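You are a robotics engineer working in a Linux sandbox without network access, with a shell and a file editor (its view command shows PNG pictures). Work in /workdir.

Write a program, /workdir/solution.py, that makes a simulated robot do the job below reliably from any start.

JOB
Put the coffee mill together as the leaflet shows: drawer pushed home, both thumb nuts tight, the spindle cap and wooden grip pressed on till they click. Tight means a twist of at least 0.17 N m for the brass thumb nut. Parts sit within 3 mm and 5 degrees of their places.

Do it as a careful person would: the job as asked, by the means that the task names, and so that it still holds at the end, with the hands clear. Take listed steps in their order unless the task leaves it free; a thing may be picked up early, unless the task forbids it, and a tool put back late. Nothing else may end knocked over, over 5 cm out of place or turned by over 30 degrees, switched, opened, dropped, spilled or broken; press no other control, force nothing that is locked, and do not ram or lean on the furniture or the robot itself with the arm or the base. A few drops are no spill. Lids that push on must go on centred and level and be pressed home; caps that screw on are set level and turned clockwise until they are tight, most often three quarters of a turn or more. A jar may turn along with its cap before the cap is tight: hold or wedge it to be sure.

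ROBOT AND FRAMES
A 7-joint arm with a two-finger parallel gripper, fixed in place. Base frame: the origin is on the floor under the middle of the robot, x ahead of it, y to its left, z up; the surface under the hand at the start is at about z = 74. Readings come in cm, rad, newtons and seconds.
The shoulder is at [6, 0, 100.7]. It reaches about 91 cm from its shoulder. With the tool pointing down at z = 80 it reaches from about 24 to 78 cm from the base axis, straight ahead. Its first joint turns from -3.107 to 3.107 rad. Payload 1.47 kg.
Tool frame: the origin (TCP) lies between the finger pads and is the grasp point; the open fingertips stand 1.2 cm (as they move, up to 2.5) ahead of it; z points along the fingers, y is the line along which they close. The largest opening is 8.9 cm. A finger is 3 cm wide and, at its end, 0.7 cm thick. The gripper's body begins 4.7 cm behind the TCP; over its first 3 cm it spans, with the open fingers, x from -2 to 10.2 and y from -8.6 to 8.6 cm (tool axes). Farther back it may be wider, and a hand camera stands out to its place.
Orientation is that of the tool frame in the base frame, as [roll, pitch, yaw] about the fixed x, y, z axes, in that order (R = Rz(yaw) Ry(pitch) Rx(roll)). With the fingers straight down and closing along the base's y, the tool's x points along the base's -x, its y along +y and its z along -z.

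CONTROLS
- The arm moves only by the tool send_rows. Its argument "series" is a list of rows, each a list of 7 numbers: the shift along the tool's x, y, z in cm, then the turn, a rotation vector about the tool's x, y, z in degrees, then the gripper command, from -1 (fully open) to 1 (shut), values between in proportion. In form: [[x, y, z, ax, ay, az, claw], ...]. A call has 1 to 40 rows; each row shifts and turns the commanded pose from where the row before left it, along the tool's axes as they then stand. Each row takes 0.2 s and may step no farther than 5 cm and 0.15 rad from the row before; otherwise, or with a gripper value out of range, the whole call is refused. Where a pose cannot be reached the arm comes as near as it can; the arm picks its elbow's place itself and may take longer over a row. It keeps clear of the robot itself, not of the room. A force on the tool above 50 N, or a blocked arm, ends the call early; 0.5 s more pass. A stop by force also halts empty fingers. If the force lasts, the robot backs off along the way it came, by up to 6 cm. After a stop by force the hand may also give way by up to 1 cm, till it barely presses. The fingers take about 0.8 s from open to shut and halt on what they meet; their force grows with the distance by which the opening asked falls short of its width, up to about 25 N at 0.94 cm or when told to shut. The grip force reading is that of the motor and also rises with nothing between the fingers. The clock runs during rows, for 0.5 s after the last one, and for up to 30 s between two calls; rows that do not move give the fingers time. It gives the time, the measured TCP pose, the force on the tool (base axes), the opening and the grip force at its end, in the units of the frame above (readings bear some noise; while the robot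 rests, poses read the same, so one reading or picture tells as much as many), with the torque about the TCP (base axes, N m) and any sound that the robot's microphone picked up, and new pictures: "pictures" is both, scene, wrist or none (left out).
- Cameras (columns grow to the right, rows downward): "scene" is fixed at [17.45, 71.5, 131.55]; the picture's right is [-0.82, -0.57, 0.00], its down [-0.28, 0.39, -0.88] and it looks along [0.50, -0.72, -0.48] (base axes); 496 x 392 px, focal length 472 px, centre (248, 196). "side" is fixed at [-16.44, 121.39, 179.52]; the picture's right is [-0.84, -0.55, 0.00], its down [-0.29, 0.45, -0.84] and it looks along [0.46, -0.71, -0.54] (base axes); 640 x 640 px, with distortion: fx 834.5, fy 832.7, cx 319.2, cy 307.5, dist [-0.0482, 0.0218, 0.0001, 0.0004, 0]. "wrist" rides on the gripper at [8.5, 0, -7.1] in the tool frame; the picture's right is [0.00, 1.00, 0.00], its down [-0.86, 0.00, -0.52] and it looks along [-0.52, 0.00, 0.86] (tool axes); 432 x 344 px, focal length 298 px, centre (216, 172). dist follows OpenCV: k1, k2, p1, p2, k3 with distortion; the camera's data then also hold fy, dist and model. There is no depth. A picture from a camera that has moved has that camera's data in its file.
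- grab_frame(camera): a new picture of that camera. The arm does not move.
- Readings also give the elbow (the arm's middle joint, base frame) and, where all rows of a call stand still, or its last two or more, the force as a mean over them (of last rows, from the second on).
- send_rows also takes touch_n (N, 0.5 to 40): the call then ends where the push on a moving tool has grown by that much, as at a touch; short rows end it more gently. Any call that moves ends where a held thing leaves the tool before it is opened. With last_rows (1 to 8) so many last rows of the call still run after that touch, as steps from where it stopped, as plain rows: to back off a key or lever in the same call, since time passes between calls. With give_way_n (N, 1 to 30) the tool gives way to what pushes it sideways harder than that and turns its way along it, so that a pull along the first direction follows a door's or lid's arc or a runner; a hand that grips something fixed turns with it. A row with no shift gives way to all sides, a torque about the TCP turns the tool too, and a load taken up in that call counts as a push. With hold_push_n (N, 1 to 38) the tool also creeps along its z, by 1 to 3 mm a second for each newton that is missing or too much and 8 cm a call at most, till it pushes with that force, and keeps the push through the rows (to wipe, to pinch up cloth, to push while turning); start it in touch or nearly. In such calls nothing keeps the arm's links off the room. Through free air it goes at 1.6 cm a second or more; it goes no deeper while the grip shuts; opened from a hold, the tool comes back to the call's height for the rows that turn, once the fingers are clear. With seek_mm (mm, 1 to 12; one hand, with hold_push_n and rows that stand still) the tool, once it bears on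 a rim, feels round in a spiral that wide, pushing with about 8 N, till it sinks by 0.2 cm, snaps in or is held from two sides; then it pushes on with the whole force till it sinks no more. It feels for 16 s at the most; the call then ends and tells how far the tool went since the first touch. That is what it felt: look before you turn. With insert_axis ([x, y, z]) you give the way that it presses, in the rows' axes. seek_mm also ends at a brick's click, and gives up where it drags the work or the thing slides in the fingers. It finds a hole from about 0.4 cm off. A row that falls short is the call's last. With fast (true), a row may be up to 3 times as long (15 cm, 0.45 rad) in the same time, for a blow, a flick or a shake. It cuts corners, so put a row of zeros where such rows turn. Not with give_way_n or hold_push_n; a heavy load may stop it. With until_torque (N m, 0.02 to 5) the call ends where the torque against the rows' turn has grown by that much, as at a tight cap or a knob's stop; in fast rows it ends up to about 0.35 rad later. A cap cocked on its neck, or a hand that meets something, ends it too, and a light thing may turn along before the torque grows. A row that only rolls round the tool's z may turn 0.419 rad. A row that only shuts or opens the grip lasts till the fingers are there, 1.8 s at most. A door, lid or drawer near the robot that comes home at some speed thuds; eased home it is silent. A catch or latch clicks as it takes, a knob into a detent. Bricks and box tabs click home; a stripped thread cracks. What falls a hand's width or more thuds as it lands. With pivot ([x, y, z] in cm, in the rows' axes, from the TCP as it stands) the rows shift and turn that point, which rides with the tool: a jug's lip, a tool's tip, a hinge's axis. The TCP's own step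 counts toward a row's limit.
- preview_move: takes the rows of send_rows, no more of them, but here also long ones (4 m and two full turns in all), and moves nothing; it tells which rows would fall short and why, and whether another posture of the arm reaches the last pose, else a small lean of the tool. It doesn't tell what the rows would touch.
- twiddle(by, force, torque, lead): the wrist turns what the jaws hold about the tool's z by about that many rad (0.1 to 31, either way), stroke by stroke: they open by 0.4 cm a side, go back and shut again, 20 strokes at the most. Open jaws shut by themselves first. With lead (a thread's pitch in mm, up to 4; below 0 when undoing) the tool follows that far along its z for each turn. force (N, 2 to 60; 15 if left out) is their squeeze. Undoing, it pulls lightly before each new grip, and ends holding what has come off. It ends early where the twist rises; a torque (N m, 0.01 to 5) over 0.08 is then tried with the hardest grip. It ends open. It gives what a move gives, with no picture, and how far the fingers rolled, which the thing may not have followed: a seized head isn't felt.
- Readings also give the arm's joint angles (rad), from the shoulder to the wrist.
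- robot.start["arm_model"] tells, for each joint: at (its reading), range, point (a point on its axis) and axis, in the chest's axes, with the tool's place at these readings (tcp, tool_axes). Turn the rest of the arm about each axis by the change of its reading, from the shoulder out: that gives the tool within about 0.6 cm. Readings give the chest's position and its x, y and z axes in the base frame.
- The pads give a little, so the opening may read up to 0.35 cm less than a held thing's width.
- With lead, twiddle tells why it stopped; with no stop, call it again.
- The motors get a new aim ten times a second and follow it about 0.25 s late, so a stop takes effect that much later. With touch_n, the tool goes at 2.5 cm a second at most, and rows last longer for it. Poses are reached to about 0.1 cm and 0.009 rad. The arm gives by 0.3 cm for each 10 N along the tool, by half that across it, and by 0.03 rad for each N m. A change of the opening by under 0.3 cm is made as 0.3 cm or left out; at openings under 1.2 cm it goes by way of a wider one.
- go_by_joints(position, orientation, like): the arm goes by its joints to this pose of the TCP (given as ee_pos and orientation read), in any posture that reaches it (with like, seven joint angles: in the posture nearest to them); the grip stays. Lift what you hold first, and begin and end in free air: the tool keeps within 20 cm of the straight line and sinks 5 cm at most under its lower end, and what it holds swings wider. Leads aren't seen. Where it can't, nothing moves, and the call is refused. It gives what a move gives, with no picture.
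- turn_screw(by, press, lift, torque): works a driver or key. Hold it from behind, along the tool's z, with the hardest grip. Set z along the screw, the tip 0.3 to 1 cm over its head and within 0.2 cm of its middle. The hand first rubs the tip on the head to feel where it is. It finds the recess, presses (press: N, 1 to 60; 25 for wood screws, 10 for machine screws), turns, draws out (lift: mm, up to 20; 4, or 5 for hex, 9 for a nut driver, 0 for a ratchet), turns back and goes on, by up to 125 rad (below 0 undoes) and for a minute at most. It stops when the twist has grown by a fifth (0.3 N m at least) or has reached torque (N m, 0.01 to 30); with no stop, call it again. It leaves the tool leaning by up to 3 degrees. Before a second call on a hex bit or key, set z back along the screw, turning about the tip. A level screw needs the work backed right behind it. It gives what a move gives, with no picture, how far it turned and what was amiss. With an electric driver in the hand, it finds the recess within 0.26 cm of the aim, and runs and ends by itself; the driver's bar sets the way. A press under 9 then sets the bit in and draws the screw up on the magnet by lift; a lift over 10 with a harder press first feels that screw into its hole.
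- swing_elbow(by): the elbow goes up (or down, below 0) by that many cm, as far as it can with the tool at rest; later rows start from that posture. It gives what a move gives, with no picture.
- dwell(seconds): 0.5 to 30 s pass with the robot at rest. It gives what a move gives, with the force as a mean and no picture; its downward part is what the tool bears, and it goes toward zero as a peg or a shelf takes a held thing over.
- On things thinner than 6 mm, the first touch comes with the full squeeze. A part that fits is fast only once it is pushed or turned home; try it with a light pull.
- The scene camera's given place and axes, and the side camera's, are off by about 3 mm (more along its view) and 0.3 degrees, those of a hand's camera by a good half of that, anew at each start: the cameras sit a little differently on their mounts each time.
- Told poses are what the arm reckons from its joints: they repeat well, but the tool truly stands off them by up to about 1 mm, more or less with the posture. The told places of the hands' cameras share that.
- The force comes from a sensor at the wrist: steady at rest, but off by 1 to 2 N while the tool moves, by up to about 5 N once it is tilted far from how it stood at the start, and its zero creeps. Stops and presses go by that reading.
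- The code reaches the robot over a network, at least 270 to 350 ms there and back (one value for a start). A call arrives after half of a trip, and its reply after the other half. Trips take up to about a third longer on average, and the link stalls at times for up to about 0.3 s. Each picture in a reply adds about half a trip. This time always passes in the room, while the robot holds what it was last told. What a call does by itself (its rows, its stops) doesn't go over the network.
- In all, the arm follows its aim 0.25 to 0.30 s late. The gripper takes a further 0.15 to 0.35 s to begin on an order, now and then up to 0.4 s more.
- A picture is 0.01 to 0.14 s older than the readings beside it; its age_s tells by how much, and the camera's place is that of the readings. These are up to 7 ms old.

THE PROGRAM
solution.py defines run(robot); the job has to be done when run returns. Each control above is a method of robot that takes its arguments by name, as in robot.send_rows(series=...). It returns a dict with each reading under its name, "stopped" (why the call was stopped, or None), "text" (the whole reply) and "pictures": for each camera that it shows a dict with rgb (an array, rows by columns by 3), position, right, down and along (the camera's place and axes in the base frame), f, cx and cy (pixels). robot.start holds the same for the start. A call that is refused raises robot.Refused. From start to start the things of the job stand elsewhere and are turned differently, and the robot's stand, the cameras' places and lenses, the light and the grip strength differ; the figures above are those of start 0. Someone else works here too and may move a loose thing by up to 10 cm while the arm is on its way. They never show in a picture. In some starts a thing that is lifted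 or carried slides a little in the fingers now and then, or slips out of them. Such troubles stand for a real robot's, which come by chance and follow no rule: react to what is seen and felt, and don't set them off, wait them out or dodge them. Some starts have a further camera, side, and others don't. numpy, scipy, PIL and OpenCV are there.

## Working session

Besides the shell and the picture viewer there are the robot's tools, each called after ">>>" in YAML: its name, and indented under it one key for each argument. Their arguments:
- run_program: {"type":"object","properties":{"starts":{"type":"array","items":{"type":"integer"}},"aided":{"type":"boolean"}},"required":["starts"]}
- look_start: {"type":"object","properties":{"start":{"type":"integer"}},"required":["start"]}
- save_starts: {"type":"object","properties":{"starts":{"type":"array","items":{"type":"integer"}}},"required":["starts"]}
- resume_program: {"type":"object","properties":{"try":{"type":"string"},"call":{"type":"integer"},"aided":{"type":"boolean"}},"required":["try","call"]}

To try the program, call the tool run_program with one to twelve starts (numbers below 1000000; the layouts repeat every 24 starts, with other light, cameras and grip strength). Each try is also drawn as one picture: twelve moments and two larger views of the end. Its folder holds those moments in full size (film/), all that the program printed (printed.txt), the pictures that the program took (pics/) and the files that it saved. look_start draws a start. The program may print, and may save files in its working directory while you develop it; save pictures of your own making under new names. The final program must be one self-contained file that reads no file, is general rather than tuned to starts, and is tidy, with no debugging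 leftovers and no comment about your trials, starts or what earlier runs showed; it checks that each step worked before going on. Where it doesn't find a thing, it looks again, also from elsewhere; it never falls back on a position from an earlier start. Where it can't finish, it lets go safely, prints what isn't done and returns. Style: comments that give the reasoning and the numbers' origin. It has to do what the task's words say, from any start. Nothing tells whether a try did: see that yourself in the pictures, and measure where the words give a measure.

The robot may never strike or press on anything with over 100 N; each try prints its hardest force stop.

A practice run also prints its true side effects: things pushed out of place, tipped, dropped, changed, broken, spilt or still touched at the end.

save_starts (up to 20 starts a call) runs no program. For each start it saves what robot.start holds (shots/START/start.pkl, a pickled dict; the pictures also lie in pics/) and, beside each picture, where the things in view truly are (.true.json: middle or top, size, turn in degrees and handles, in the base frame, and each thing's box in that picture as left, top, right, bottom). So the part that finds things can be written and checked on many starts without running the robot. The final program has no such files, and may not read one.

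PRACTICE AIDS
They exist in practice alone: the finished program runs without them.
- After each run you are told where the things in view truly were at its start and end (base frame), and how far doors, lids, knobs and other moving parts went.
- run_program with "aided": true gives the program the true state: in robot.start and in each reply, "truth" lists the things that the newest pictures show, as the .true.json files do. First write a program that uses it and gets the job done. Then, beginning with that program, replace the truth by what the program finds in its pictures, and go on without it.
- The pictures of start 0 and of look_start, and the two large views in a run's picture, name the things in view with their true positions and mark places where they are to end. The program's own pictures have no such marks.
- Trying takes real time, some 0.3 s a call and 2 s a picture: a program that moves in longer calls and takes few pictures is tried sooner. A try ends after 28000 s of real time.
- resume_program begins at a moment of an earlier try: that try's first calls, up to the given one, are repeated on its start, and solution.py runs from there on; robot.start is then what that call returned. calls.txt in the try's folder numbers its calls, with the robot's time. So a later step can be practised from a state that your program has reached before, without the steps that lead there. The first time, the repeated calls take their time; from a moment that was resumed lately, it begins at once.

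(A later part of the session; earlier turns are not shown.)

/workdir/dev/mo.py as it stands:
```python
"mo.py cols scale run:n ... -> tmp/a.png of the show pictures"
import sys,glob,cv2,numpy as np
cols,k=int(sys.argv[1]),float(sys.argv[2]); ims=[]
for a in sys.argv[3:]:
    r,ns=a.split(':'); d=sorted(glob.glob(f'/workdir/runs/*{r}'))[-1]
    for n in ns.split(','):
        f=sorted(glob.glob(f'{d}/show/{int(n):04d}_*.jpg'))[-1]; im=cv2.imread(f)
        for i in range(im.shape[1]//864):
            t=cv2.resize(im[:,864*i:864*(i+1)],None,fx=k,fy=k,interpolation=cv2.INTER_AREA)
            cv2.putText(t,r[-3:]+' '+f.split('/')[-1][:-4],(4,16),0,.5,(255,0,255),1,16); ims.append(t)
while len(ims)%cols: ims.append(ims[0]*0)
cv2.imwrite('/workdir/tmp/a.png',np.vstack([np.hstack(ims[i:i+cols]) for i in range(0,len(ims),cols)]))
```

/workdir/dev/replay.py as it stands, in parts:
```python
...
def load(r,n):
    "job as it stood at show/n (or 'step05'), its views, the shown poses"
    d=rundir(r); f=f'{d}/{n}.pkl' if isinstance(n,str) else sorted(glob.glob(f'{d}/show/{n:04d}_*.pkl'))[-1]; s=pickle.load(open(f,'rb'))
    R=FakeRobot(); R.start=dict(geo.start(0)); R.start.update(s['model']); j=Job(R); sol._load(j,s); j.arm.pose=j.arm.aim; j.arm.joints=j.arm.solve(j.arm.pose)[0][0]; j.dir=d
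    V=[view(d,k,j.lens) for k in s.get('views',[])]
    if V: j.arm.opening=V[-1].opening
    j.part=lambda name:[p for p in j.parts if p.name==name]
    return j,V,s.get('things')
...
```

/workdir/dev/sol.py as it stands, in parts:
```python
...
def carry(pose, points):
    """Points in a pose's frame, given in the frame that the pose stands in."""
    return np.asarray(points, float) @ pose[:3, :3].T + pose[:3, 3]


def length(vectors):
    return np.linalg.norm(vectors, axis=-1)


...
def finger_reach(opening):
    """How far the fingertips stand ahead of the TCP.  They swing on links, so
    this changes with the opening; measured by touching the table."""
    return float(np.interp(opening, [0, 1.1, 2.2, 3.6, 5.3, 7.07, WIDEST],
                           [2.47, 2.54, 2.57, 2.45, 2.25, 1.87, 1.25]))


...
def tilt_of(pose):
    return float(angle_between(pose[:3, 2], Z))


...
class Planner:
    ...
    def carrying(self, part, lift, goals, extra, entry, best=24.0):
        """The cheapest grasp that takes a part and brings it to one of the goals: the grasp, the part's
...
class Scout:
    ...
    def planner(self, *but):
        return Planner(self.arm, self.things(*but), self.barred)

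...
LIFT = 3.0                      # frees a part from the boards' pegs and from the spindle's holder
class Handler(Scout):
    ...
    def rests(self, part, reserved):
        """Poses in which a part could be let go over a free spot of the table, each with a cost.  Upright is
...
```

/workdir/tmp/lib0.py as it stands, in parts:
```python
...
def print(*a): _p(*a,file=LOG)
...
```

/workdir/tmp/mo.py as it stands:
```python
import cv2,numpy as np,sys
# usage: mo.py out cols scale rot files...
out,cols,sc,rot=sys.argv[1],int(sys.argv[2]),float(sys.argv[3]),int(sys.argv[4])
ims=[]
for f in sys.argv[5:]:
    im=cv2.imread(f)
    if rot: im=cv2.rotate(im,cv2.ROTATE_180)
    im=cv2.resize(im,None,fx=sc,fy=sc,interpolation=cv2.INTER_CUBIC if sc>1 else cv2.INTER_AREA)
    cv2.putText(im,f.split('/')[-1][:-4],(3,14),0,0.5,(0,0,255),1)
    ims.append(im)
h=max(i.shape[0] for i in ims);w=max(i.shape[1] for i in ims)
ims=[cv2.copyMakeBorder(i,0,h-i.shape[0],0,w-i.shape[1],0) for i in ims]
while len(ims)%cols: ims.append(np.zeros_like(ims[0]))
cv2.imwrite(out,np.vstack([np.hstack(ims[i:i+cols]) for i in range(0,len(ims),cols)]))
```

```bash
cd /workdir; for s in 270; do echo "#### $s"; awk '/STRESS drop bush/{f=1} f' runs/048_start$s/log.txt | grep -vE "glide|route|! | mill 0" | cut -c1-170 | head -90; done; grep -h -A3 way_up runs/048_*/log.txt | grep -E "way_up|true" | cut -c1-120 | awk '/way_up/{w=$4" "$5" "$6} /true/{print w, $0}' | awk '{for(i=1;i<=NF;i++) if($i=="tilt"){print $1,$2,$3,"true",$(i+1); break}}' | sort | tr '\n' ';'
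```

```text
#### 270
 844.2 #479 STRESS drop bush [58.43  5.53 80.82]
 848.9 #482 TROUBLE the bush slipped out of the fingers
 874.7 #497 search bush [58.46  5.54 80.79]
 874.7 #497 suspects bush [(0.64, array([60.,  8., 75.])), (0.43, array([ 64., -19.,  74.])), (0.37, array([ 64., -22.,  75.])), (0.25, array([78., -5., 74.]))]
 882.3 #501 way_up bush 5 31
 882.3 #501 confirm bush [0.6, 0.58, 0.55] [60.3   8.3  75.58] 180
 882.3 #501       true bearing bush [60.2, 8.3, 75.5] tilt 180 yaw 34.0 mine-true [ 0.1  -0.    0.08] tilt 180.0
 882.3 #501 plan bush 24.0 None
 889.1 #504 take bush 0.63 0.66 True [-0.01  0.   -0.01]
 889.1 #504       true bearing bush [60.2, 8.3, 75.5] tilt 180 yaw 34.0 mine-true [ 0.09 -0.    0.07] tilt 179.3
 896.5 #507 grip 0.0 1.3 [ 0.03 -0.01 -0.7 ]
 901.4 #510 TROUBLE the fingers closed to 0.0 cm on the bush, not to 1.3
 914.5 #519 way_up bush 3 64
 914.5 #519 confirm bush [0.61, 0.65, 0.65] [60.1   8.42 75.55] 180
 914.5 #519       true bearing bush [60.0, 8.3, 75.5] tilt 180 yaw 44.0 mine-true [0.1  0.12 0.05] tilt 180.0
 914.5 #519 plan bush 24.0 None
 926.3 #525 take bush 0.7 0.67 True [-0.03  0.   -0.03]
 926.3 #525       true bearing bush [60.0, 8.3, 75.5] tilt 180 yaw 44.0 mine-true [0.08 0.12 0.02] tilt 179.6
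 933.4 #528 grip 2.35 1.3 [-0.    0.06  0.02]
 937.9 #531 TROUBLE the fingers closed to 2.4 cm on the bush, not to 1.3
 958.0 #544 way_up bush 2 60
 958.0 #544 confirm bush [0.63, 0.67, 0.67] [60.1   8.34 75.55] 180
 958.0 #544       true bearing bush [60.1, 8.3, 75.5] tilt 180 yaw 44.0 mine-true [-0.    0.04  0.05] tilt 180.0
 958.0 #544 plan bush 24.0 None
 964.7 #547 take bush 0.73 0.64 True [-0.01 -0.   -0.02]
 964.7 #547       true bearing bush [60.1, 8.3, 75.5] tilt 180 yaw 44.0 mine-true [-0.01  0.03  0.04] tilt 179.6
 972.0 #550 grip 0.0 1.3 [-0.04 -0.   -0.25]
 976.6 #553 TROUBLE the fingers closed to 0.0 cm on the bush, not to 1.3
 992.1 #563 way_up bush 3 51
 992.1 #563 confirm bush [0.21, 0.65, 0.6] [59.93  9.22 75.57] 180
 992.1 #563       true bearing bush [59.9, 9.1, 75.5] tilt 180 yaw 55.0 mine-true [0.03 0.12 0.07] tilt 180.0
1008.7 #572 search bush [60.09  8.33 75.54]
1008.7 #572 suspects bush [(0.67, array([ 70., -26.,  75.])), (0.61, array([60.,  9., 75.])), (0.5, array([ 65., -12.,  76.])), (0.26, array([ 63., -14.,  75.]))]
1021.2 #579 way_up bush 5 -103
1021.2 #579 confirm bush [0.01, 0.05, 0.0] [ 68.49 -25.27  75.25] 0
1021.2 #579       true bearing bush [59.9, 9.1, 75.5] tilt 180 yaw 55.0 mine-true [  8.59 -34.37  -0.25] tilt 0.0
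1030.3 #584 way_up bush 2 82
1030.3 #584 confirm bush [0.65, 0.65, 0.63] [59.91  9.21 75.53] 180
1030.3 #584       true bearing bush [59.9, 9.1, 75.5] tilt 180 yaw 55.0 mine-true [0.01 0.11 0.03] tilt 180.0
1038.6 #589 way_up bush 56 -27
1038.6 #589 confirm bush [0.15, 0.12, 0.15] [ 64.56 -12.61  75.33] 56
1038.6 #589       true bearing bush [59.9, 9.1, 75.5] tilt 180 yaw 55.0 mine-true [  4.66 -21.71  -0.17] tilt 56.4
1093.3 #635 search bush [60.09  8.33 75.54]
1093.3 #635 suspects bush [(0.69, array([60.,  9., 75.])), (0.39, array([ 64., -21.,  75.])), (0.33, array([ 63., -13.,  76.])), (0.26, array([ 44., -76.,  75.]))]
1102.8 #639 way_up bush 2 63
1102.8 #639 confirm bush [0.56, 0.64, 0.61] [59.93  9.22 75.53] 180
1102.8 #639       true bearing bush [59.9, 9.1, 75.5] tilt 180 yaw 55.0 mine-true [0.03 0.12 0.03] tilt 180.0
1109.9 #644 way_up bush 86 -8
1109.9 #644 confirm bush [0.0, 0.0, 0.03] [ 65.16 -23.42  76.52] 86
1109.9 #644       true bearing bush [59.9, 9.1, 75.5] tilt 180 yaw 55.0 mine-true [  5.26 -32.52   1.02] tilt 85.9
1118.2 #650 way_up bush 75 19
1118.2 #650 confirm bush [0.0, 0.0, 0.2] [ 63.66 -13.94  75.7 ] 103
1118.2 #650       true bearing bush [59.9, 9.1, 75.5] tilt 180 yaw 55.0 mine-true [  3.76 -23.04   0.2 ] tilt 103.0
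1143.7 #664 search bush [60.09  8.33 75.54]
1143.7 #664 suspects bush [(0.46, array([52., -9., 77.])), (0.44, array([56., -8., 77.])), (0.44, array([ 58., -12.,  87.])), (0.43, array([56., -8., 77.]))]
1175.7 #672 way_up bush 87 25
1175.7 #672 confirm bush [0.31, 0.16, 0.33] [52.22 -9.49 76.01] 96
1175.7 #672       true bearing bush [59.9, 9.1, 75.5] tilt 180 yaw 55.0 mine-true [ -7.68 -18.59   0.51] tilt 96.0
1189.8 #681 way_up bush 76 8
1189.8 #681 confirm bush [0.33, 0.18, 0.02] [56.1  -8.92 76.56] 104
1189.8 #681       true bearing bush [59.9, 9.1, 75.5] tilt 180 yaw 55.0 mine-true [ -3.8  -18.02   1.06] tilt 104.1
1200.9 #688 way_up bush 36 -85
1200.9 #688 confirm bush [0.2, 0.22, 0.29] [ 57.85 -14.21  87.01] 36
1200.9 #688       true bearing bush [59.9, 9.1, 75.5] tilt 180 yaw 55.0 mine-true [ -2.05 -23.31  11.51] tilt 36.0
1200.9 #688 TROUBLE the bush is nowhere to be seen
1222.3 #701 search bush [60.09  8.33 75.54]
1222.3 #701 suspects bush [(0.65, array([60.,  9., 75.])), (0.17, array([ 71., -22.,  75.])), (0.14, array([ 71., -10.,  76.]))]
1228.9 #705 way_up bush 3 44
1228.9 #705 confirm bush [0.63, 0.61, 0.61] [59.95  9.21 75.6 ] 180
1228.9 #705       true bearing bush [59.9, 9.1, 75.5] tilt 180 yaw 55.0 mine-true [0.05 0.11 0.1 ] tilt 180.0
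1283.3 #750 search bush [60.09  8.33 75.54]
1283.3 #750 suspects bush [(0.67, array([60.,  9., 75.])), (0.29, array([ 64., -18.,  76.])), (0.23, array([ 45., -75.,  76.])), (0.16, array([ 61., -14.,  78.]))]
1294.6 #755 way_up bush 4 69
1294.6 #755 confirm bush [0.61, 0.57, 0.61] [59.94  9.21 75.57] 180
1294.6 #755       true bearing bush [59.9, 9.1, 75.5] tilt 180 yaw 55.0 mine-true [0.04 0.11 0.07] tilt 180.0
1313.2 #768 search bush [60.09  8.33 75.54]
1313.2 #768 suspects bush [(0.58, array([ 59., -20.,  87.])), (0.44, array([ 51., -16.,  84.])), (0.43, array([ 60., -16.,  84.])), (0.42, array([ 51., -15.,  84.]))]
1339.9 #774 way_up bush 75 -69
1339.9 #774 confirm bush [0.21, 0.3, 0.38] [ 57.03 -17.35  85.94] 75
1339.9 #774       true bearing bush [59.9, 9.1, 75.5] tilt 180 yaw 55.0 mine-true [ -2.87 -26.45  10.44] tilt 74.7
1350.4 #780 way_up bush 121 -81
1350.4 #780 confirm bush [0.19, 0.21, 0.24] [ 51.42 -16.65  85.25] 121
1350.4 #780       true bearing bush [59.9, 9.1, 75.5] tilt 180 yaw 55.0 mine-true [ -8.48 -25.75   9.75] tilt 121.2
1359.0 #786 way_up bush 14 -78
1359.0 #786 confirm bush [0.0, 0.26, 0.0] [ 57.5  -16.36  85.24] 14
1359.0 #786       true bearing bush [59.9, 9.1, 75.5] tilt 180 yaw 55.0 mine-true [ -2.4  -25.46   9.74] tilt 13.7
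1359.0 #786 TROUBLE the bush is nowhere to be seen
1382.8 #799 search bush [60.09  8.33 75.54]
1382.8 #799 suspects bush [(0.65, array([60.,  9., 75.])), (0.27, array([70., -9., 75.]))]
1389.0 #803 way_up bush 4 36
bush 1 -184 true 0;bush 1 -204 true 0;bush 10 -115 true 180;bush 101 -25 true 180;bush 104 16 true 180;bush 106 -57 true 180;bush 107 21 true 180;bush 108 35 true 180;bush 112 48 true 180;bush 113 34 true 180;bush 119 -34 true 180;bush 121 -81 true 180;bush 128 -3 true 180;bush 129 -7 true 180;bush 13 -106 true 180;bush 131 1 true 180;bush 131 9 true 180;bush 132 7 true 180;bush 14 -78 true 180;bush 163 64 true 180;bush 17 -88 true 180;bush 175 -34 true 180;bush 175 -45 true 180;bush 175 -64 true 180;bush 176 -37 true 180;bush 176 -48 true 180;bush 176 -68 true 180;bush 177 -45 true 180;bush 177 -46 true 180;bush 177 -49 true 180;bush 177 -52 true 180;bush 177 -52 true 180;bush 178 -44 true 180;bush 178 -53 true 180;bush 178 -63 true 180;bush 179 -63 true 180;bush 179 -69 true 180;bush 18 -79 true 180;bush 2 -180 true 0;bush 2 -185 true 0;bush 2 -186 true 0;bush 2 -188 true 0;bush 2 -189 true 0;bush 2 -196 true 0;bush 2 -220 true 0;bush 2 60 true 180;bush 2 63 true 180;bush 2 76 true 180;bush 2 82 true 180;bush 2 90 true 180;bush 2 96 true 180;bush 27 -67 true 180;bush 3 -161 true 0;bush 3 -174 true 0;bush 3 -76 true 180;bush 3 44 true 180;bush 3 51 true 180;bush 3 55 true 180;bush 3 64 true 180;bush 3 82 true 180;bush 31 -74 true 180;bush 33 -48 true 180;bush 34 -29 true 180;bush 35 -70 true 180;bush 36 -122 true 180;bush 36 -85 true 180;bush 4 -37 true 180;bush 4 36 true 180;bush 4 69 true 180;bush 4 72 true 180;bush 4 78 true 180;bush 43 -4 true 180;bush 44 25 true 180;bush 46 -16 true 180;bush 46 -46 true 180;bush 47 -40 true 180;bush 47 -82 true 180;bush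 49 -87 true 180;bush 5 -103 true 180;bush 5 31 true 180;bush 51 -56 true 180;bush 51 -63 true 180;bush 52 -135 true 54;bush 52 -53 true 180;bush 52 1 true 180;bush 53 -145 true 54;bush 53 -171 true 54;bush 53 -43 true 180;bush 53 -49 true 180;bush 53 -71 true 180;bush 54 -78 true 180;bush 54 -95 true 180;bush 54 49 true 180;bush 56 -27 true 180;bush 56 -44 true 180;bush 59 -28 true 180;bush 60 11 true 180;bush 61 -32 true 180;bush 61 36 true 180;bush 64 -68 true 180;bush 64 -72 true 180;bush 7 -121 true 180;bush 7 -68 true 180;bush 70 -51 true 180;bush 70 27 true 180;bush 70 3 true 180;bush 72 23 true 180;bush 72 4 true 180;bush 73 -44 true 180;bush 73 23 true 180;bush 75 -13 true 180;bush 75 -69 true 180;bush 75 19 true 180;bush 76 8 true 180;bush 77 -108 true 180;bush 80 53 true 180;bush 81 -53 true 180;bush 82 -41 true 180;bush 84 -67 true 180;bush 85 -19 true 180;bush 86 -34 true 180;bush 86 -66 true 180;bush 86 -8 true 180;bush 87 25 true 180;bush 88 -119 true 90;bush 89 -7 true 180;bush 9 -94 true 180;bush 90 -107 true 90;bush 90 -30 true 180;bush 90 15 true 180;bush 91 -48 true 180;bush 92 -39 true 180;bush 94 37 true 180;bush 99 -22 true 180;
```

```bash
cd /workdir; export OMP_NUM_THREADS=1 OPENBLAS_NUM_THREADS=1; sed -n '/#501 plan bush/,/#531/p' runs/048_start270/log.txt | cut -c1-170 | head -40; cat > tmp/t15.py <<'EOF'
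import sys,time; sys.path.insert(0,'/workdir/dev')
from replay import *
class Stop(Exception): pass
def setup(run,n,name):
    j,V,T=load(run,n)
    p=min([q for q in j.part(name) if q.seat is None and q.pose is not None],key=lambda q:length(q.middle-carry(T[0],q.shape.middle))); p.pose=T[0]
    return j,V,p
def show(j,p,plan):
    if plan is None: print('  no plan'); return
    g,s,e=plan; a,b=s@g.tool,e@g.tool
    pit=lambda t:round(np.degrees(np.arctan2(t[2,0],-t[2,2])))
    tip=carry(a,[[x,0,finger_reach(g.width)] for x in(-1.5,1.5)])
    print('  width',g.width,'open',g.opening,'gcost',round(g.cost,1),'take pitch',pit(a),'dir',a[:3,2],'put pitch',pit(b),'dir',b[:3,2],'tilt',round(tilt_of(e)),'at',carry(e,p.shape.middle),'low corner',tip[tip[:,2].argmin()]-p.middle)
if __name__=='__main__':
  for run,n,name in (('048_start270',501,'bush'),('048_start270',519,'bush'),('048_start271',726,'nut'),('048_start271',764,'nut'),('048_start266',524,'nut')):
    j,V,p=setup(run,n,name); print(run,n,p.middle,round(tilt_of(p.pose))); t=time.time()
    pl=j.planner(p); plan=pl.carrying(p,LIFT*Z,*j.rests(p,[]),LIFT*Z,90); show(j,p,plan); print('  cost',round(pl.cost,1),round(time.time()-t,1))
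EOF
python tmp/t15.py
```

```text
 882.3 #501 plan bush 24.0 None
 887.3 #502 route [64.    6.48 83.07] 1
 889.1 #504 take bush 0.63 0.66 True [-0.01  0.   -0.01]
 889.1 #504       true bearing bush [60.2, 8.3, 75.5] tilt 180 yaw 34.0 mine-true [ 0.09 -0.    0.07] tilt 179.3
 892.5 #505    glide 10 miss [-0.04  0.05 -0.17] [-0.    0.06 -0.07] after jump [ 0.01 -0.04  0.03]
 894.7 #506    glide 6 miss [-0.    0.03 -0.05] [-0.    0.06 -0.07]
 896.5 #507 grip 0.0 1.3 [ 0.03 -0.01 -0.7 ]
 900.0 #509    glide 3 miss [-0.04  0.05 -0.16] [ 0.2   0.57 -0.02]
 901.4 #510    glide 2 miss [-0.04 -0.01 -0.04] [ 0.2   0.06 -0.02]
 901.4 #510 TROUBLE the fingers closed to 0.0 cm on the bush, not to 1.3
 901.4 #510 route [ 61.85 -21.58  95.85] 1
 906.7 #513 route [ 61.88 -11.27  95.85] 1
 909.5 #515 mill 0.62 moved [ 0.01 -0.  ] 0.0
 909.5 #515 route [61.13  8.98 82.05] 1
 911.7 #517 route [61.11  7.59 82.05] 1
 914.5 #519 way_up bush 3 64
 914.5 #519 confirm bush [0.61, 0.65, 0.65] [60.1   8.42 75.55] 180
 914.5 #519       true bearing bush [60.0, 8.3, 75.5] tilt 180 yaw 44.0 mine-true [0.1  0.12 0.05] tilt 180.0
 914.5 #519 plan bush 24.0 None
 919.3 #520 route [53.61  7.59 81.05] 2
 926.3 #525 take bush 0.7 0.67 True [-0.03  0.   -0.03]
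 926.3 #525       true bearing bush [60.0, 8.3, 75.5] tilt 180 yaw 44.0 mine-true [0.08 0.12 0.02] tilt 179.6
 929.9 #526    glide 10 miss [-0.02 -0.02 -0.04] [ 0.13 -0.1   0.08] after jump [-0.02 -0.01 -0.05]
 931.9 #527    glide 6 miss [ 0.04 -0.07 -0.02] [0.13 0.02 0.08]
 933.4 #528 grip 2.35 1.3 [-0.    0.06  0.02]
 936.6 #530    glide 4 miss [-0.04 -0.07  0.02] [0.13 0.02 0.08]
 937.9 #531    glide 2 miss [-0.04  0.05 -0.01] [0.19 0.02 0.08]
048_start270 501 [60.3   8.3  75.58] 180
  width 1.3 open 2.8 gcost 16.0 take pitch -30 dir [-0.45  0.22 -0.87] put pitch 60 dir [-0.75  0.46 -0.48] tilt 90 at [46.  32.  76.1] low corner [ 1.03 -0.51 -0.66]
  cost 52.1 2.5
048_start270 519 [60.1   8.42 75.55] 180
  width 1.3 open 2.8 gcost 22.3 take pitch 60 dir [ 0.86  0.11 -0.5 ] put pitch -30 dir [-0.38 -0.32 -0.87] tilt 90 at [46.  32.  76.1] low corner [ 0.1   0.01 -0.08]
  cost 51.2 2.2
048_start271 726 [ 67.88 -12.33  74.71] 180
  no plan
  cost 90 19.6
048_start271 764 [70.91 -8.87 74.59] 180
  no plan
  cost 90 17.8
048_start266 524 [57.89 10.01 75.43] 180
  no plan
  cost 90 18.0
peak MB 144
```

```bash
cd /workdir; grep -E " grip [0-9.]+ 1.3 " runs/0[34]*/log.txt | cut -c1-120; for s in 268; do echo "#### $s"; awk '/STRESS drop bridge/{f=1} f' runs/048_start$s/log.txt | grep -vE "glide|route|! | mill 0|true " | cut -c1-170 | head -90; done
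```

```text
runs/048_start267/log.txt: 956.3 #533 grip 1.33 1.3 [-0.1   0.16 -0.34]
runs/048_start267/log.txt:1211.7 #668 grip 1.36 1.3 [ 0.11  0.07 -0.09]
runs/048_start269/log.txt:1549.8 #809 grip 0.0 1.3 [-0.09  0.04 -0.29]
runs/048_start269/log.txt:2713.6 #1456 grip 1.32 1.3 [-0.04  0.11 -0.32]
runs/048_start269/log.txt:2954.9 #1592 grip 1.32 1.3 [ 0.09  0.13 -0.27]
runs/048_start270/log.txt: 896.5 #507 grip 0.0 1.3 [ 0.03 -0.01 -0.7 ]
runs/048_start270/log.txt: 933.4 #528 grip 2.35 1.3 [-0.    0.06  0.02]
runs/048_start270/log.txt: 972.0 #550 grip 0.0 1.3 [-0.04 -0.   -0.25]
#### 268
1245.7 #690 STRESS drop bridge [55.09  5.44 83.92]
1250.6 #693 TROUBLE the bridge slipped out of the fingers
1275.8 #708 search bridge [55.07  5.42 83.94]
1275.8 #708 suspects bridge [(0.68, array([54.,  6., 75.]))]
1282.5 #712 confirm bridge [0.66] [54.36  6.38 75.16] 179
1282.5 #712 plan bridge 8.0 (3.7, 1, 0)
1294.9 #715 take bridge 0.67 0.63 True [-0.01  0.01  0.  ]
1316.3 #727 review wheel
1321.2 #731 confirm wheel [0.21, 0.6, 0.6] [54.07  4.62 75.92] 23
1321.2 #731 TROUBLE the fingers met something on their way to the bridge
1337.8 #742 confirm bridge [0.71] [54.35  6.38 75.19] 179
1337.8 #742 plan bridge 24.0 None
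1337.8 #742 rake bridge [inf, 1.9, inf, inf, inf]
1337.8 #742 rake 0 [60.75  5.02 77.98] 20 [-3.91  0.87  0.  ] [[0.1  0.42 0.   2.24 0.19 0.14 1.63]]
1380.5 #747 nipped 0.0 [-0.3  0.2  0.5] [0.08 0.42 0.02 2.24 0.14 0.13 1.67]
1384.2 #748 drawn 0.0 [0.  0.6 0.9] [0.12 0.34 0.01 2.38 0.15 0.07 1.69]
1394.3 #755 confirm bridge [0.0, 0.8, 0.8] [54.36  6.4  75.18] 2
1394.3 #755 plan bridge 24.0 None
1394.3 #755 rake bridge [inf, 0.3, inf, inf, inf]
1394.3 #755 rake 0 [61.13  5.72 77.93] 15 [-3.91  0.86  0.  ] [[ 0.15  0.48  0.    2.01 -0.44  0.55 -0.81]]
1434.1 #759 nipped 0.0 [-0.3  0.6  0.1] [ 0.19  0.48 -0.04  2.02 -0.41  0.53 -0.83]
1437.7 #760 drawn 0.0 [ 4.3 -3.1  1.4] [ 0.23  0.39 -0.06  2.16 -0.46  0.49 -0.75]
1446.8 #767 confirm bridge [0.01, 0.62, 0.62] [54.27  6.41 75.16] 177
1446.8 #767 plan bridge 24.0 None
1446.8 #767 rake bridge [inf, 1.5, inf, inf, inf]
1446.8 #767 rake 0 [61.02  4.88 77.83] 11 [-3.91  0.86  0.  ] [[ 0.08  0.46  0.    2.07  0.18  0.44 -1.51]]
1486.9 #771 nipped 0.0 [0.3 0.3 0.4] [ 0.06  0.46  0.02  2.07  0.16  0.44 -1.49]
1490.5 #772 drawn 0.0 [ 1.3 -0.4  2. ] [ 0.07  0.37  0.03  2.23  0.16  0.37 -1.48]
1499.7 #779 confirm bridge [0.0, 0.73, 0.72] [54.28  6.4  75.18] 1
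1499.7 #779 plan bridge 24.0 None
1499.7 #779 rake bridge [inf, 0.9, inf, inf, inf]
1499.7 #779 rake 0 [60.88  5.32 77.77] 17 [-3.91  0.86  0.  ] [[ 0.09  0.43  0.    2.19 -0.15  0.22 -1.06]]
1540.8 #783 nipped 0.0 [0.1 0.3 0.1] [ 0.09  0.43 -0.    2.2  -0.15  0.22 -1.06]
1544.4 #784 drawn 0.0 [ 1.1 -0.8  2.3] [ 0.14  0.34 -0.03  2.33 -0.18  0.16 -1.  ]
1553.9 #791 confirm bridge [0.0, 0.77, 0.76] [54.24  6.4  75.16] 1
1553.9 #791 plan bridge 24.0 None
1553.9 #791 rake bridge [inf, 1.4, inf, inf, inf]
1553.9 #791 rake 0 [61.25  5.43 77.86] 8 [-3.91  0.86  0.  ] [[ 0.09  0.48  0.    2.03  0.04  0.49 -1.26]]
1595.7 #795 nipped 0.0 [-0.1  0.   0.4] [ 0.07  0.48  0.02  2.04  0.02  0.49 -1.24]
1599.3 #796 drawn 0.0 [ 1.2 -0.4  3. ] [ 0.09  0.38  0.03  2.19  0.02  0.43 -1.21]
1608.2 #803 confirm bridge [0.0, 0.75, 0.75] [54.26  6.39 75.14] 1
1608.2 #803 plan bridge 24.0 None
1608.2 #803 rake bridge [inf, 2.0, inf, inf, inf]
1608.2 #803 rake 0 [60.93  5.74 77.63] 18 [-3.91  0.86  0.  ] [[ 0.1   0.44  0.    2.16 -0.49  0.29 -0.78]]
1649.2 #807 nipped 0.0 [-0.1  0.4  0.2] [ 0.12  0.45 -0.02  2.16 -0.47  0.28 -0.79]
1652.9 #808 drawn 0.0 [ 4.2 -3.3  0.4] [ 0.19  0.36 -0.08  2.29 -0.54  0.23 -0.7 ]
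1662.0 #815 confirm bridge [0.0, 0.73, 0.73] [53.71  6.5  75.14] 1
1662.0 #815 plan bridge 15.7 (5.2, 1, 0)
1680.9 #818 take bridge 0.73 0.75 True [-0.01  0.01 -0.  ]
1701.2 #831 review wheel
1709.2 #835 confirm wheel [0.7, 0.74, 0.75] [53.46  4.57 75.84] 18
1709.2 #835 TROUBLE the fingers met something on their way to the bridge
1726.4 #845 confirm bridge [0.71] [53.69  6.51 75.17] 179
1726.4 #845 plan bridge 24.0 None
1726.4 #845 rake bridge [inf, 1.2, inf, inf, inf]
1726.4 #845 rake 0 [60.52  5.5  77.75] 13 [-3.91  0.85  0.  ] [[ 0.1   0.44  0.    2.13 -0.17  0.36 -1.11]]
1766.9 #849 nipped 0.0 [0.3 0.2 0.1] [ 0.12  0.44 -0.01  2.14 -0.16  0.36 -1.11]
1770.5 #850 drawn 0.0 [ 2.1 -1.5  5.1] [ 0.15  0.34 -0.02  2.28 -0.18  0.31 -1.07]
1779.6 #857 confirm bridge [0.0, 0.78, 0.77] [53.49  6.64 75.15] 1
1779.6 #857 plan bridge 7.9 (3.7, 1, 0)
1792.9 #860 take bridge 0.79 0.74 True [-0.  0. -0.]
1800.5 #863 grip 2.21 2.2 [ 0.01 -0.04 -0.03]
1802.6 #865 gauge bridge 815 [0.87, 0.36, 0.74, 0.74, 0.75] [-0.02 -0.05  0.05] [ 0.85 -0.54  0.18] 2.21
1806.2 #867 TROUBLE the bridge slipped out of the fingers
1827.8 #882 search bridge [56.69 -0.63 86.02]
1827.8 #882 suspects bridge [(0.67, array([56.,  2., 75.]))]
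1837.7 #888 confirm bridge [0.57, 0.57, 0.57] [56.05  1.83 75.5 ] 158
1837.7 #888 plan bridge 24.0 None
1837.7 #888 rake bridge [1.6, -11.0, inf, inf, -1.7]
1837.7 #888 rake 0 [59.87  8.44 77.98] 14 [-1.87 -3.53  0.  ] [[ 0.21  0.63  0.    1.7  -0.18  1.01  0.67]]
1878.0 #892 nipped 0.0 [0.1 0.4 0. ] [ 0.23  0.63 -0.03  1.7  -0.16  1.    0.66]
1881.6 #893 drawn 0.0 [ 0.2  0.3 -0.3] [ 0.19  0.55 -0.04  1.83 -0.17  0.95  0.62]
1889.2 #898 END cpu 981
```

```bash
cd /workdir; for s in 264; do echo "#### $s"; awk '/STRESS drop lid/{f=1} f' runs/048_start$s/log.txt | grep -vE "glide|route|! | mill 0" | cut -c1-150 | head -34; echo;  awk '/STRESS drop bridge/{f=1} /===== bush/{f=0} f' runs/048_start$s/log.txt | grep -vE "glide|route|! | mill 0| gate " | cut -c1-170 | head -50; done
```

```text
#### 264
3196.5 #1572 STRESS drop lid [ 63.38 -15.25  95.67]
3201.2 #1575 TROUBLE the lid slipped out of the fingers
3227.8 #1592 search lid [ 63.36 -15.35  95.7 ]
3227.8 #1592 suspects lid [(0.43, array([ 57., -11.,  86.])), (0.41, array([ 59., -11.,  87.])), (0.41, array([ 59., -11.,  88.])), (0.4, array([ 59.,
3258.3 #1597 confirm lid [0.34, 0.4, 0.41] [ 58.83 -11.14  86.19] 163
3258.3 #1597       true hopper lid [83.6, -14.2, 75.2] tilt 147 yaw -170.0 mine-true [-24.77   3.06  10.99] tilt 162.7
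3265.1 #1601 confirm lid [0.43, 0.43, 0.39] [ 59.29 -11.28  88.11] 5
3265.1 #1601       true hopper lid [83.6, -14.2, 75.2] tilt 147 yaw -170.0 mine-true [-24.31   2.92  12.91] tilt 4.9
3271.5 #1605 confirm lid [0.44, 0.41, 0.45] [ 59.36 -11.47  86.76] 172
3271.5 #1605       true hopper lid [83.6, -14.2, 75.2] tilt 147 yaw -170.0 mine-true [-24.24   2.73  11.56] tilt 171.7
3286.3 #1613 search lid [ 63.36 -15.35  95.7 ]
3286.3 #1613 suspects lid [(0.59, array([ 29., -25.,  76.])), (0.53, array([34.,  3., 76.])), (0.48, array([ 38., -37.,  75.])), (0.4, array([100.,  -
3303.8 #1618 confirm lid [0.12, 0.17, 0.25] [ 26.74 -21.49  76.3 ] 92
3303.8 #1618       true hopper lid [80.1, -31.2, 75.9] tilt 0 yaw -90.0 mine-true [-53.36   9.71   0.4 ] tilt 92.2
3311.0 #1622 confirm lid [0.03, 0.0, 0.16] [28.97  5.15 76.1 ] 91
3311.0 #1622       true hopper lid [83.6, -14.2, 75.2] tilt 147 yaw -170.0 mine-true [-54.63  19.35   0.9 ] tilt 91.0
3318.5 #1626 confirm lid [0.0, 0.0, 0.12] [ 38.15 -33.44  79.25] 90
3318.5 #1626       true hopper lid [80.1, -31.2, 75.9] tilt 0 yaw -90.0 mine-true [-41.95  -2.24   3.35] tilt 90.5
3373.4 #1671 search lid [ 63.36 -15.35  95.7 ]
3373.4 #1671 suspects lid [(0.5, array([22., -1., 75.])), (0.5, array([23., -1., 75.])), (0.43, array([ 53., -77.,  77.])), (0.36, array([ 84., -14., 
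3415.2 #1677 confirm lid [0.0, 0.0, 0.0] [23.01 -0.36 75.44] 143
3415.2 #1677       true hopper lid [83.6, -14.2, 75.2] tilt 147 yaw -170.0 mine-true [-60.59  13.84   0.24] tilt 142.6
3426.4 #1683 confirm lid [0.0, 0.0, 0.0] [ 53.32 -76.36  76.67] 82
3426.4 #1683       true hopper lid [80.1, -31.2, 75.9] tilt 0 yaw -90.0 mine-true [-26.78 -45.16   0.77] tilt 82.1
3435.8 #1688 confirm lid [0.29, 0.22, 0.38] [ 83.46 -14.04  75.24] 162
3435.8 #1688       true hopper lid [83.6, -14.2, 75.2] tilt 147 yaw -170.0 mine-true [-0.14  0.16  0.04] tilt 161.6
3435.8 #1688 plan lid 24.0 None
3435.8 #1688 rake lid [inf, inf, inf, inf, inf]
3435.8 #1688 TROUBLE the fingers can't get at the lid
3479.9 #1696 confirm lid [0.4, 0.47, 0.42] [ 59.31 -11.33  88.15] 5
3479.9 #1696       true hopper lid [83.6, -14.2, 75.2] tilt 147 yaw -170.0 mine-true [-24.29   2.87  12.95] tilt 4.9
3479.9 #1696 plan lid 1.7 (0.4, 5, 0)
3486.7 #1699 take lid 0.47 0.57 True [0.01 0.02 0.01]
3486.7 #1699       true hopper lid [83.6, -14.2, 75.2] tilt 147 yaw -170.0 mine-true [-24.28   2.88  12.96] tilt 5.0

 862.4 #455 STRESS drop bridge [ 56.27 -10.55 102.35]
 867.7 #458 TROUBLE the bridge slipped out of the fingers
 893.6 #475 search bridge [ 56.27 -10.55 102.32]
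 893.6 #475 suspects bridge [(0.6, array([ 57., -11.,  90.])), (0.38, array([ 63., -12.,  76.])), (0.38, array([ 56., -11.,  90.])), (0.23, array([ 55., -12.,  93.]))]
 908.1 #479 confirm bridge [0.61, 0.59, 0.56] [ 56.48 -10.73  89.92] 149
 908.1 #479       true iron bridge [56.6, -10.7, 90.1] tilt 31 yaw 93.0 mine-true [-0.12 -0.03 -0.18] tilt 149.1
 908.1 #479 plan bridge 6.0 (1.0, 33, 15)
 919.1 #482 take bridge 0.62 0.47 True [-0.01 -0.01 -0.06]
 919.1 #482       true iron bridge [56.6, -10.7, 90.1] tilt 31 yaw 93.0 mine-true [-0.13 -0.04 -0.24] tilt 28.8
 926.8 #485 grip 2.2 2.2 [ 0.04 -0.05  0.  ]
 930.0 #487 gauge bridge 801 [0.59, 0.13, 0.15, 0.02, 0.5] [ 0.14 -0.12  0.19] [ 1.05  1.07 -0.54] 2.2
 930.0 #487       true iron bridge [56.6, -10.7, 95.7] tilt 30 yaw 93.0 mine-true [ 0.01 -0.12 -0.13] tilt 30.0
 936.4 #490 gauge bridge 795 [0.59, -0.0, 0.21, 0.2, 0.51] [-0.01 -0.    0.02] [-0.14  0.22  0.11] 2.2
 936.4 #490       true iron bridge [56.0, -11.2, 96.0] tilt 1 yaw -91.0 mine-true [-0.08  0.11 -0.03] tilt 0.4
 936.4 #490       true iron bridge [56.0, -11.2, 96.0] tilt 1 yaw -91.0 mine-true [-0.08  0.11 -0.03] tilt 0.4
 936.4 #490       true mill spindle [56.2, -10.7, 86.6] tilt 4 yaw -97.0 mine-true [-0.34 -0.44  0.08] tilt 0.4
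 945.8 #495 gauge bridge 813 [0.64, -0.07, 0.22, 0.49, 0.5] [ 0.01 -0.13 -0.  ] [ 0.92  0.21 -0.27] 2.2
 945.8 #495       true iron bridge [55.9, -11.2, 96.0] tilt 1 yaw -91.0 mine-true [-0.08  0.   -0.02] tilt 1.0
 945.8 #495       true iron bridge [55.9, -11.2, 96.0] tilt 1 yaw -91.0 mine-true [-0.08  0.   -0.02] tilt 1.0
 945.8 #495       true mill spindle [56.2, -10.7, 86.6] tilt 5 yaw -97.0 mine-true [-0.37 -0.43  0.08] tilt 0.4
1072.7 #555 gauge bridge 813 [0.63, 0.12, 0.03, 0.26, 0.55] [ 0.01  0.01 -0.  ] [ 1.71 -0.25 -0.35] 2.2
1072.7 #555       true iron bridge [55.9, -11.2, 95.9] tilt 1 yaw -91.0 mine-true [-0.06  0.04 -0.02] tilt 1.6
1072.7 #555       true iron bridge [55.9, -11.2, 95.9] tilt 1 yaw -91.0 mine-true [-0.06  0.04 -0.02] tilt 1.6
1072.7 #555       true mill spindle [56.2, -10.7, 86.6] tilt 5 yaw -99.0 mine-true [-0.35 -0.46  0.08] tilt 0.4
1211.1 #620 gauge bridge 815 [0.6, 0.18, 0.27, 0.01, 0.52] [-0.  0. -0.] [-0.94 -0.16  0.35] 2.2
1211.1 #620       true iron bridge [55.9, -10.8, 95.9] tilt 3 yaw -91.0 mine-true [-0.04  0.03 -0.01] tilt 1.2
1211.1 #620       true iron bridge [55.9, -10.8, 95.9] tilt 3 yaw -91.0 mine-true [-0.04  0.03 -0.01] tilt 1.2
1211.1 #620       true mill spindle [56.2, -10.7, 86.6] tilt 5 yaw -99.0 mine-true [-0.33 -0.47  0.08] tilt 0.4
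1228.0 #627 TROUBLE the bridge does not go into its place
1228.0 #627 put_down bridge [ 38.  -30.   78.9] 35 0 24.4
1232.9 #631 gauge bridge 813 [0.69, 0.21, 0.39, 0.28, 0.6] [-0.   -0.   -0.02] [-0.47  0.08  0.13] 2.2
1232.9 #631       true iron bridge [38.1, -30.0, 83.0] tilt 35 yaw -40.0 mine-true [-0.17  0.07 -0.08] tilt 34.9
1260.6 #648 confirm bridge [0.02, 0.77, 0.79] [ 38.64 -30.65  74.3 ] 180
1260.6 #648       true iron bridge [38.7, -30.7, 74.4] tilt 0 yaw -41.0 mine-true [-0.06  0.05 -0.1 ] tilt 179.7
1260.6 #648 plan bridge 8.9 (2.5, 0, 0)
1268.3 #651 take bridge 0.77 0.89 True [-0.    0.01  0.  ]
1268.3 #651       true iron bridge [38.7, -30.7, 74.4] tilt 0 yaw -41.0 mine-true [-0.07  0.06 -0.1 ] tilt 0.2
1275.6 #654 grip 2.2 2.2 [ 0.01  0.03 -0.07]
1277.8 #656 gauge bridge 842 [0.81, 0.46, 0.68, 0.75, 0.76] [-0.03 -0.01  0.01] [-0.44  0.31 -0.08] 2.2
1277.8 #656       true iron bridge [38.7, -30.8, 77.4] tilt 0 yaw -41.0 mine-true [-0.2   0.16 -0.12] tilt 0.2
1282.5 #659 gauge bridge 842 [0.79, 0.41, 0.64, 0.7, 0.71] [-0.   -0.    0.01] [-0.24  0.06 -0.05] 2.2
1282.5 #659       true iron bridge [56.0, -11.2, 96.0] tilt 0 yaw -91.0 mine-true [-0.12  0.12 -0.12] tilt 0.5
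1282.5 #659       true iron bridge [56.0, -11.2, 96.0] tilt 0 yaw -91.0 mine-true [-0.12  0.12 -0.12] tilt 0.5
1282.5 #659       true mill spindle [56.2, -10.6, 86.6] tilt 5 yaw -99.0 mine-true [-0.31 -0.6   0.08] tilt 0.4
1291.8 #664 gauge bridge 856 [0.79, 0.39, 0.64, 0.42, 0.7] [-0.01 -0.11 -0.  ] [0.2  0.18 0.01] 2.2
1291.8 #664       true iron bridge [55.9, -11.2, 96.0] tilt 1 yaw -91.0 mine-true [-0.09 -0.01  0.01] tilt 0.2
1291.8 #664       true iron bridge [55.9, -11.2, 96.0] tilt 1 yaw -91.0 mine-true [-0.09 -0.01  0.01] tilt 0.2
1291.8 #664       true mill spindle [56.1, -10.6, 86.6] tilt 5 yaw -99.0 mine-true [-0.2  -0.56  0.08] tilt 0.4
1412.6 #720 gauge bridge 859 [0.76, 0.41, -0.01, 0.67, 0.71] [-0.   -0.02 -0.  ] [ 0.22 -0.06  0.11] 2.2
1412.6 #720       true iron bridge [55.9, -11.3, 95.9] tilt 0 yaw -92.0 mine-true [-0.04  0.01  0.04] tilt 0.2
```

```bash
cd /workdir; awk '/STRESS drop bridge/{f=1} /===== bush/{f=0} f' runs/048_start264/log.txt | grep -E "guide|TROUBLE|gate " | cut -c1-140 | awk '/gate/{n++; if(n%5!=1) next} {print}' | head -60
```

```text
 867.7 #458 TROUBLE the bridge slipped out of the fingers
 943.7 #493 gate 19.3 0 19.2 [-0.6 -0.1 -0.7] [0.02 0.03]
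1038.7 #538 gate 19.3 1 19.31 [-0.4 -0.2 -0.2] [ 0.1 -0.1]
1126.4 #579 gate 19.3 1 19.29 [-0.5  0.8 -0.2] [-0.19  0.18]
1226.2 #626 gate 19.3 1 19.29 [-0.1  0.4  0.4] [ 0.33 -0.01]
1228.0 #627 TROUBLE the bridge does not go into its place
1360.9 #695 gate 19.3 1 19.3 [0.  0.6 0. ] [-0.18  0.  ]
1446.4 #735 gate 19.3 1 19.32 [-0.4  0.7 -2.2] [ 0.   -0.35]
1535.3 #777 gate 19.3 1 19.31 [-0.2  0.9  0.4] [-0.31  0.01]
1554.7 #786 TROUBLE the bridge does not go into its place
1668.4 #844 gate 19.3 1 19.29 [-0.1  0.6  0. ] [-0.02 -0.15]
1760.2 #887 gate 19.3 1 19.32 [ 0.1  0.8 -0.3] [0.01 0.26]
1844.9 #926 gate 19.3 1 19.33 [-0.1  0.5 -0.1] [0.22 0.26]
1883.0 #944 TROUBLE the bridge does not go into its place
1984.1 #996 gate 19.3 1 19.32 [0.5 0.7 0. ] [0.   0.11]
2065.9 #1034 gate 19.3 1 19.3 [0.2 0.6 0.4] [0.17 0.05]
2155.7 #1076 gate 19.3 1 19.31 [0.1 1.  0. ] [-0.17 -0.22]
2205.5 #1099 TROUBLE the bridge does not go into its place
2295.7 #1146 gate 19.3 1 19.31 [-0.1  0.6 -0.6] [ 0. -0.]
2371.6 #1181 gate 19.3 1 19.31 [ 0.5  0.2 -0.6] [-0.23 -0.08]
2460.9 #1222 gate 19.3 1 19.31 [ 0.2  0.2 -2.1] [ 0.24 -0.22]
2525.6 #1256 gate 15.9 1 15.9 [ 0.   0.1 -0.7] [ 0.02 -0.2 ]
```

```bash
cd /workdir; ls runs/048_start264/show | awk -F_ '$1>480 && $1<720' | grep jpg | tr '\n' ' '; python dev/mo.py 2 1 048_start264:495 048_start264:1688
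```

```text
0482_take_bridge.jpg 0487_gauge_bridge.jpg 0490_gauge_bridge.jpg 0490_sight_bridge.jpg 0495_gauge_bridge.jpg 0495_sight_bridge.jpg 0555_gauge_bridge.jpg 0555_sight_bridge.jpg 0620_gauge_bridge.jpg 0620_sight_bridge.jpg 0631_gauge_bridge.jpg 0648_confirm_bridge.jpg 0651_take_bridge.jpg 0656_gauge_bridge.jpg 0659_gauge_bridge.jpg 0659_sight_bridge.jpg 0664_gauge_bridge.jpg 0664_sight_bridge.jpg 
```

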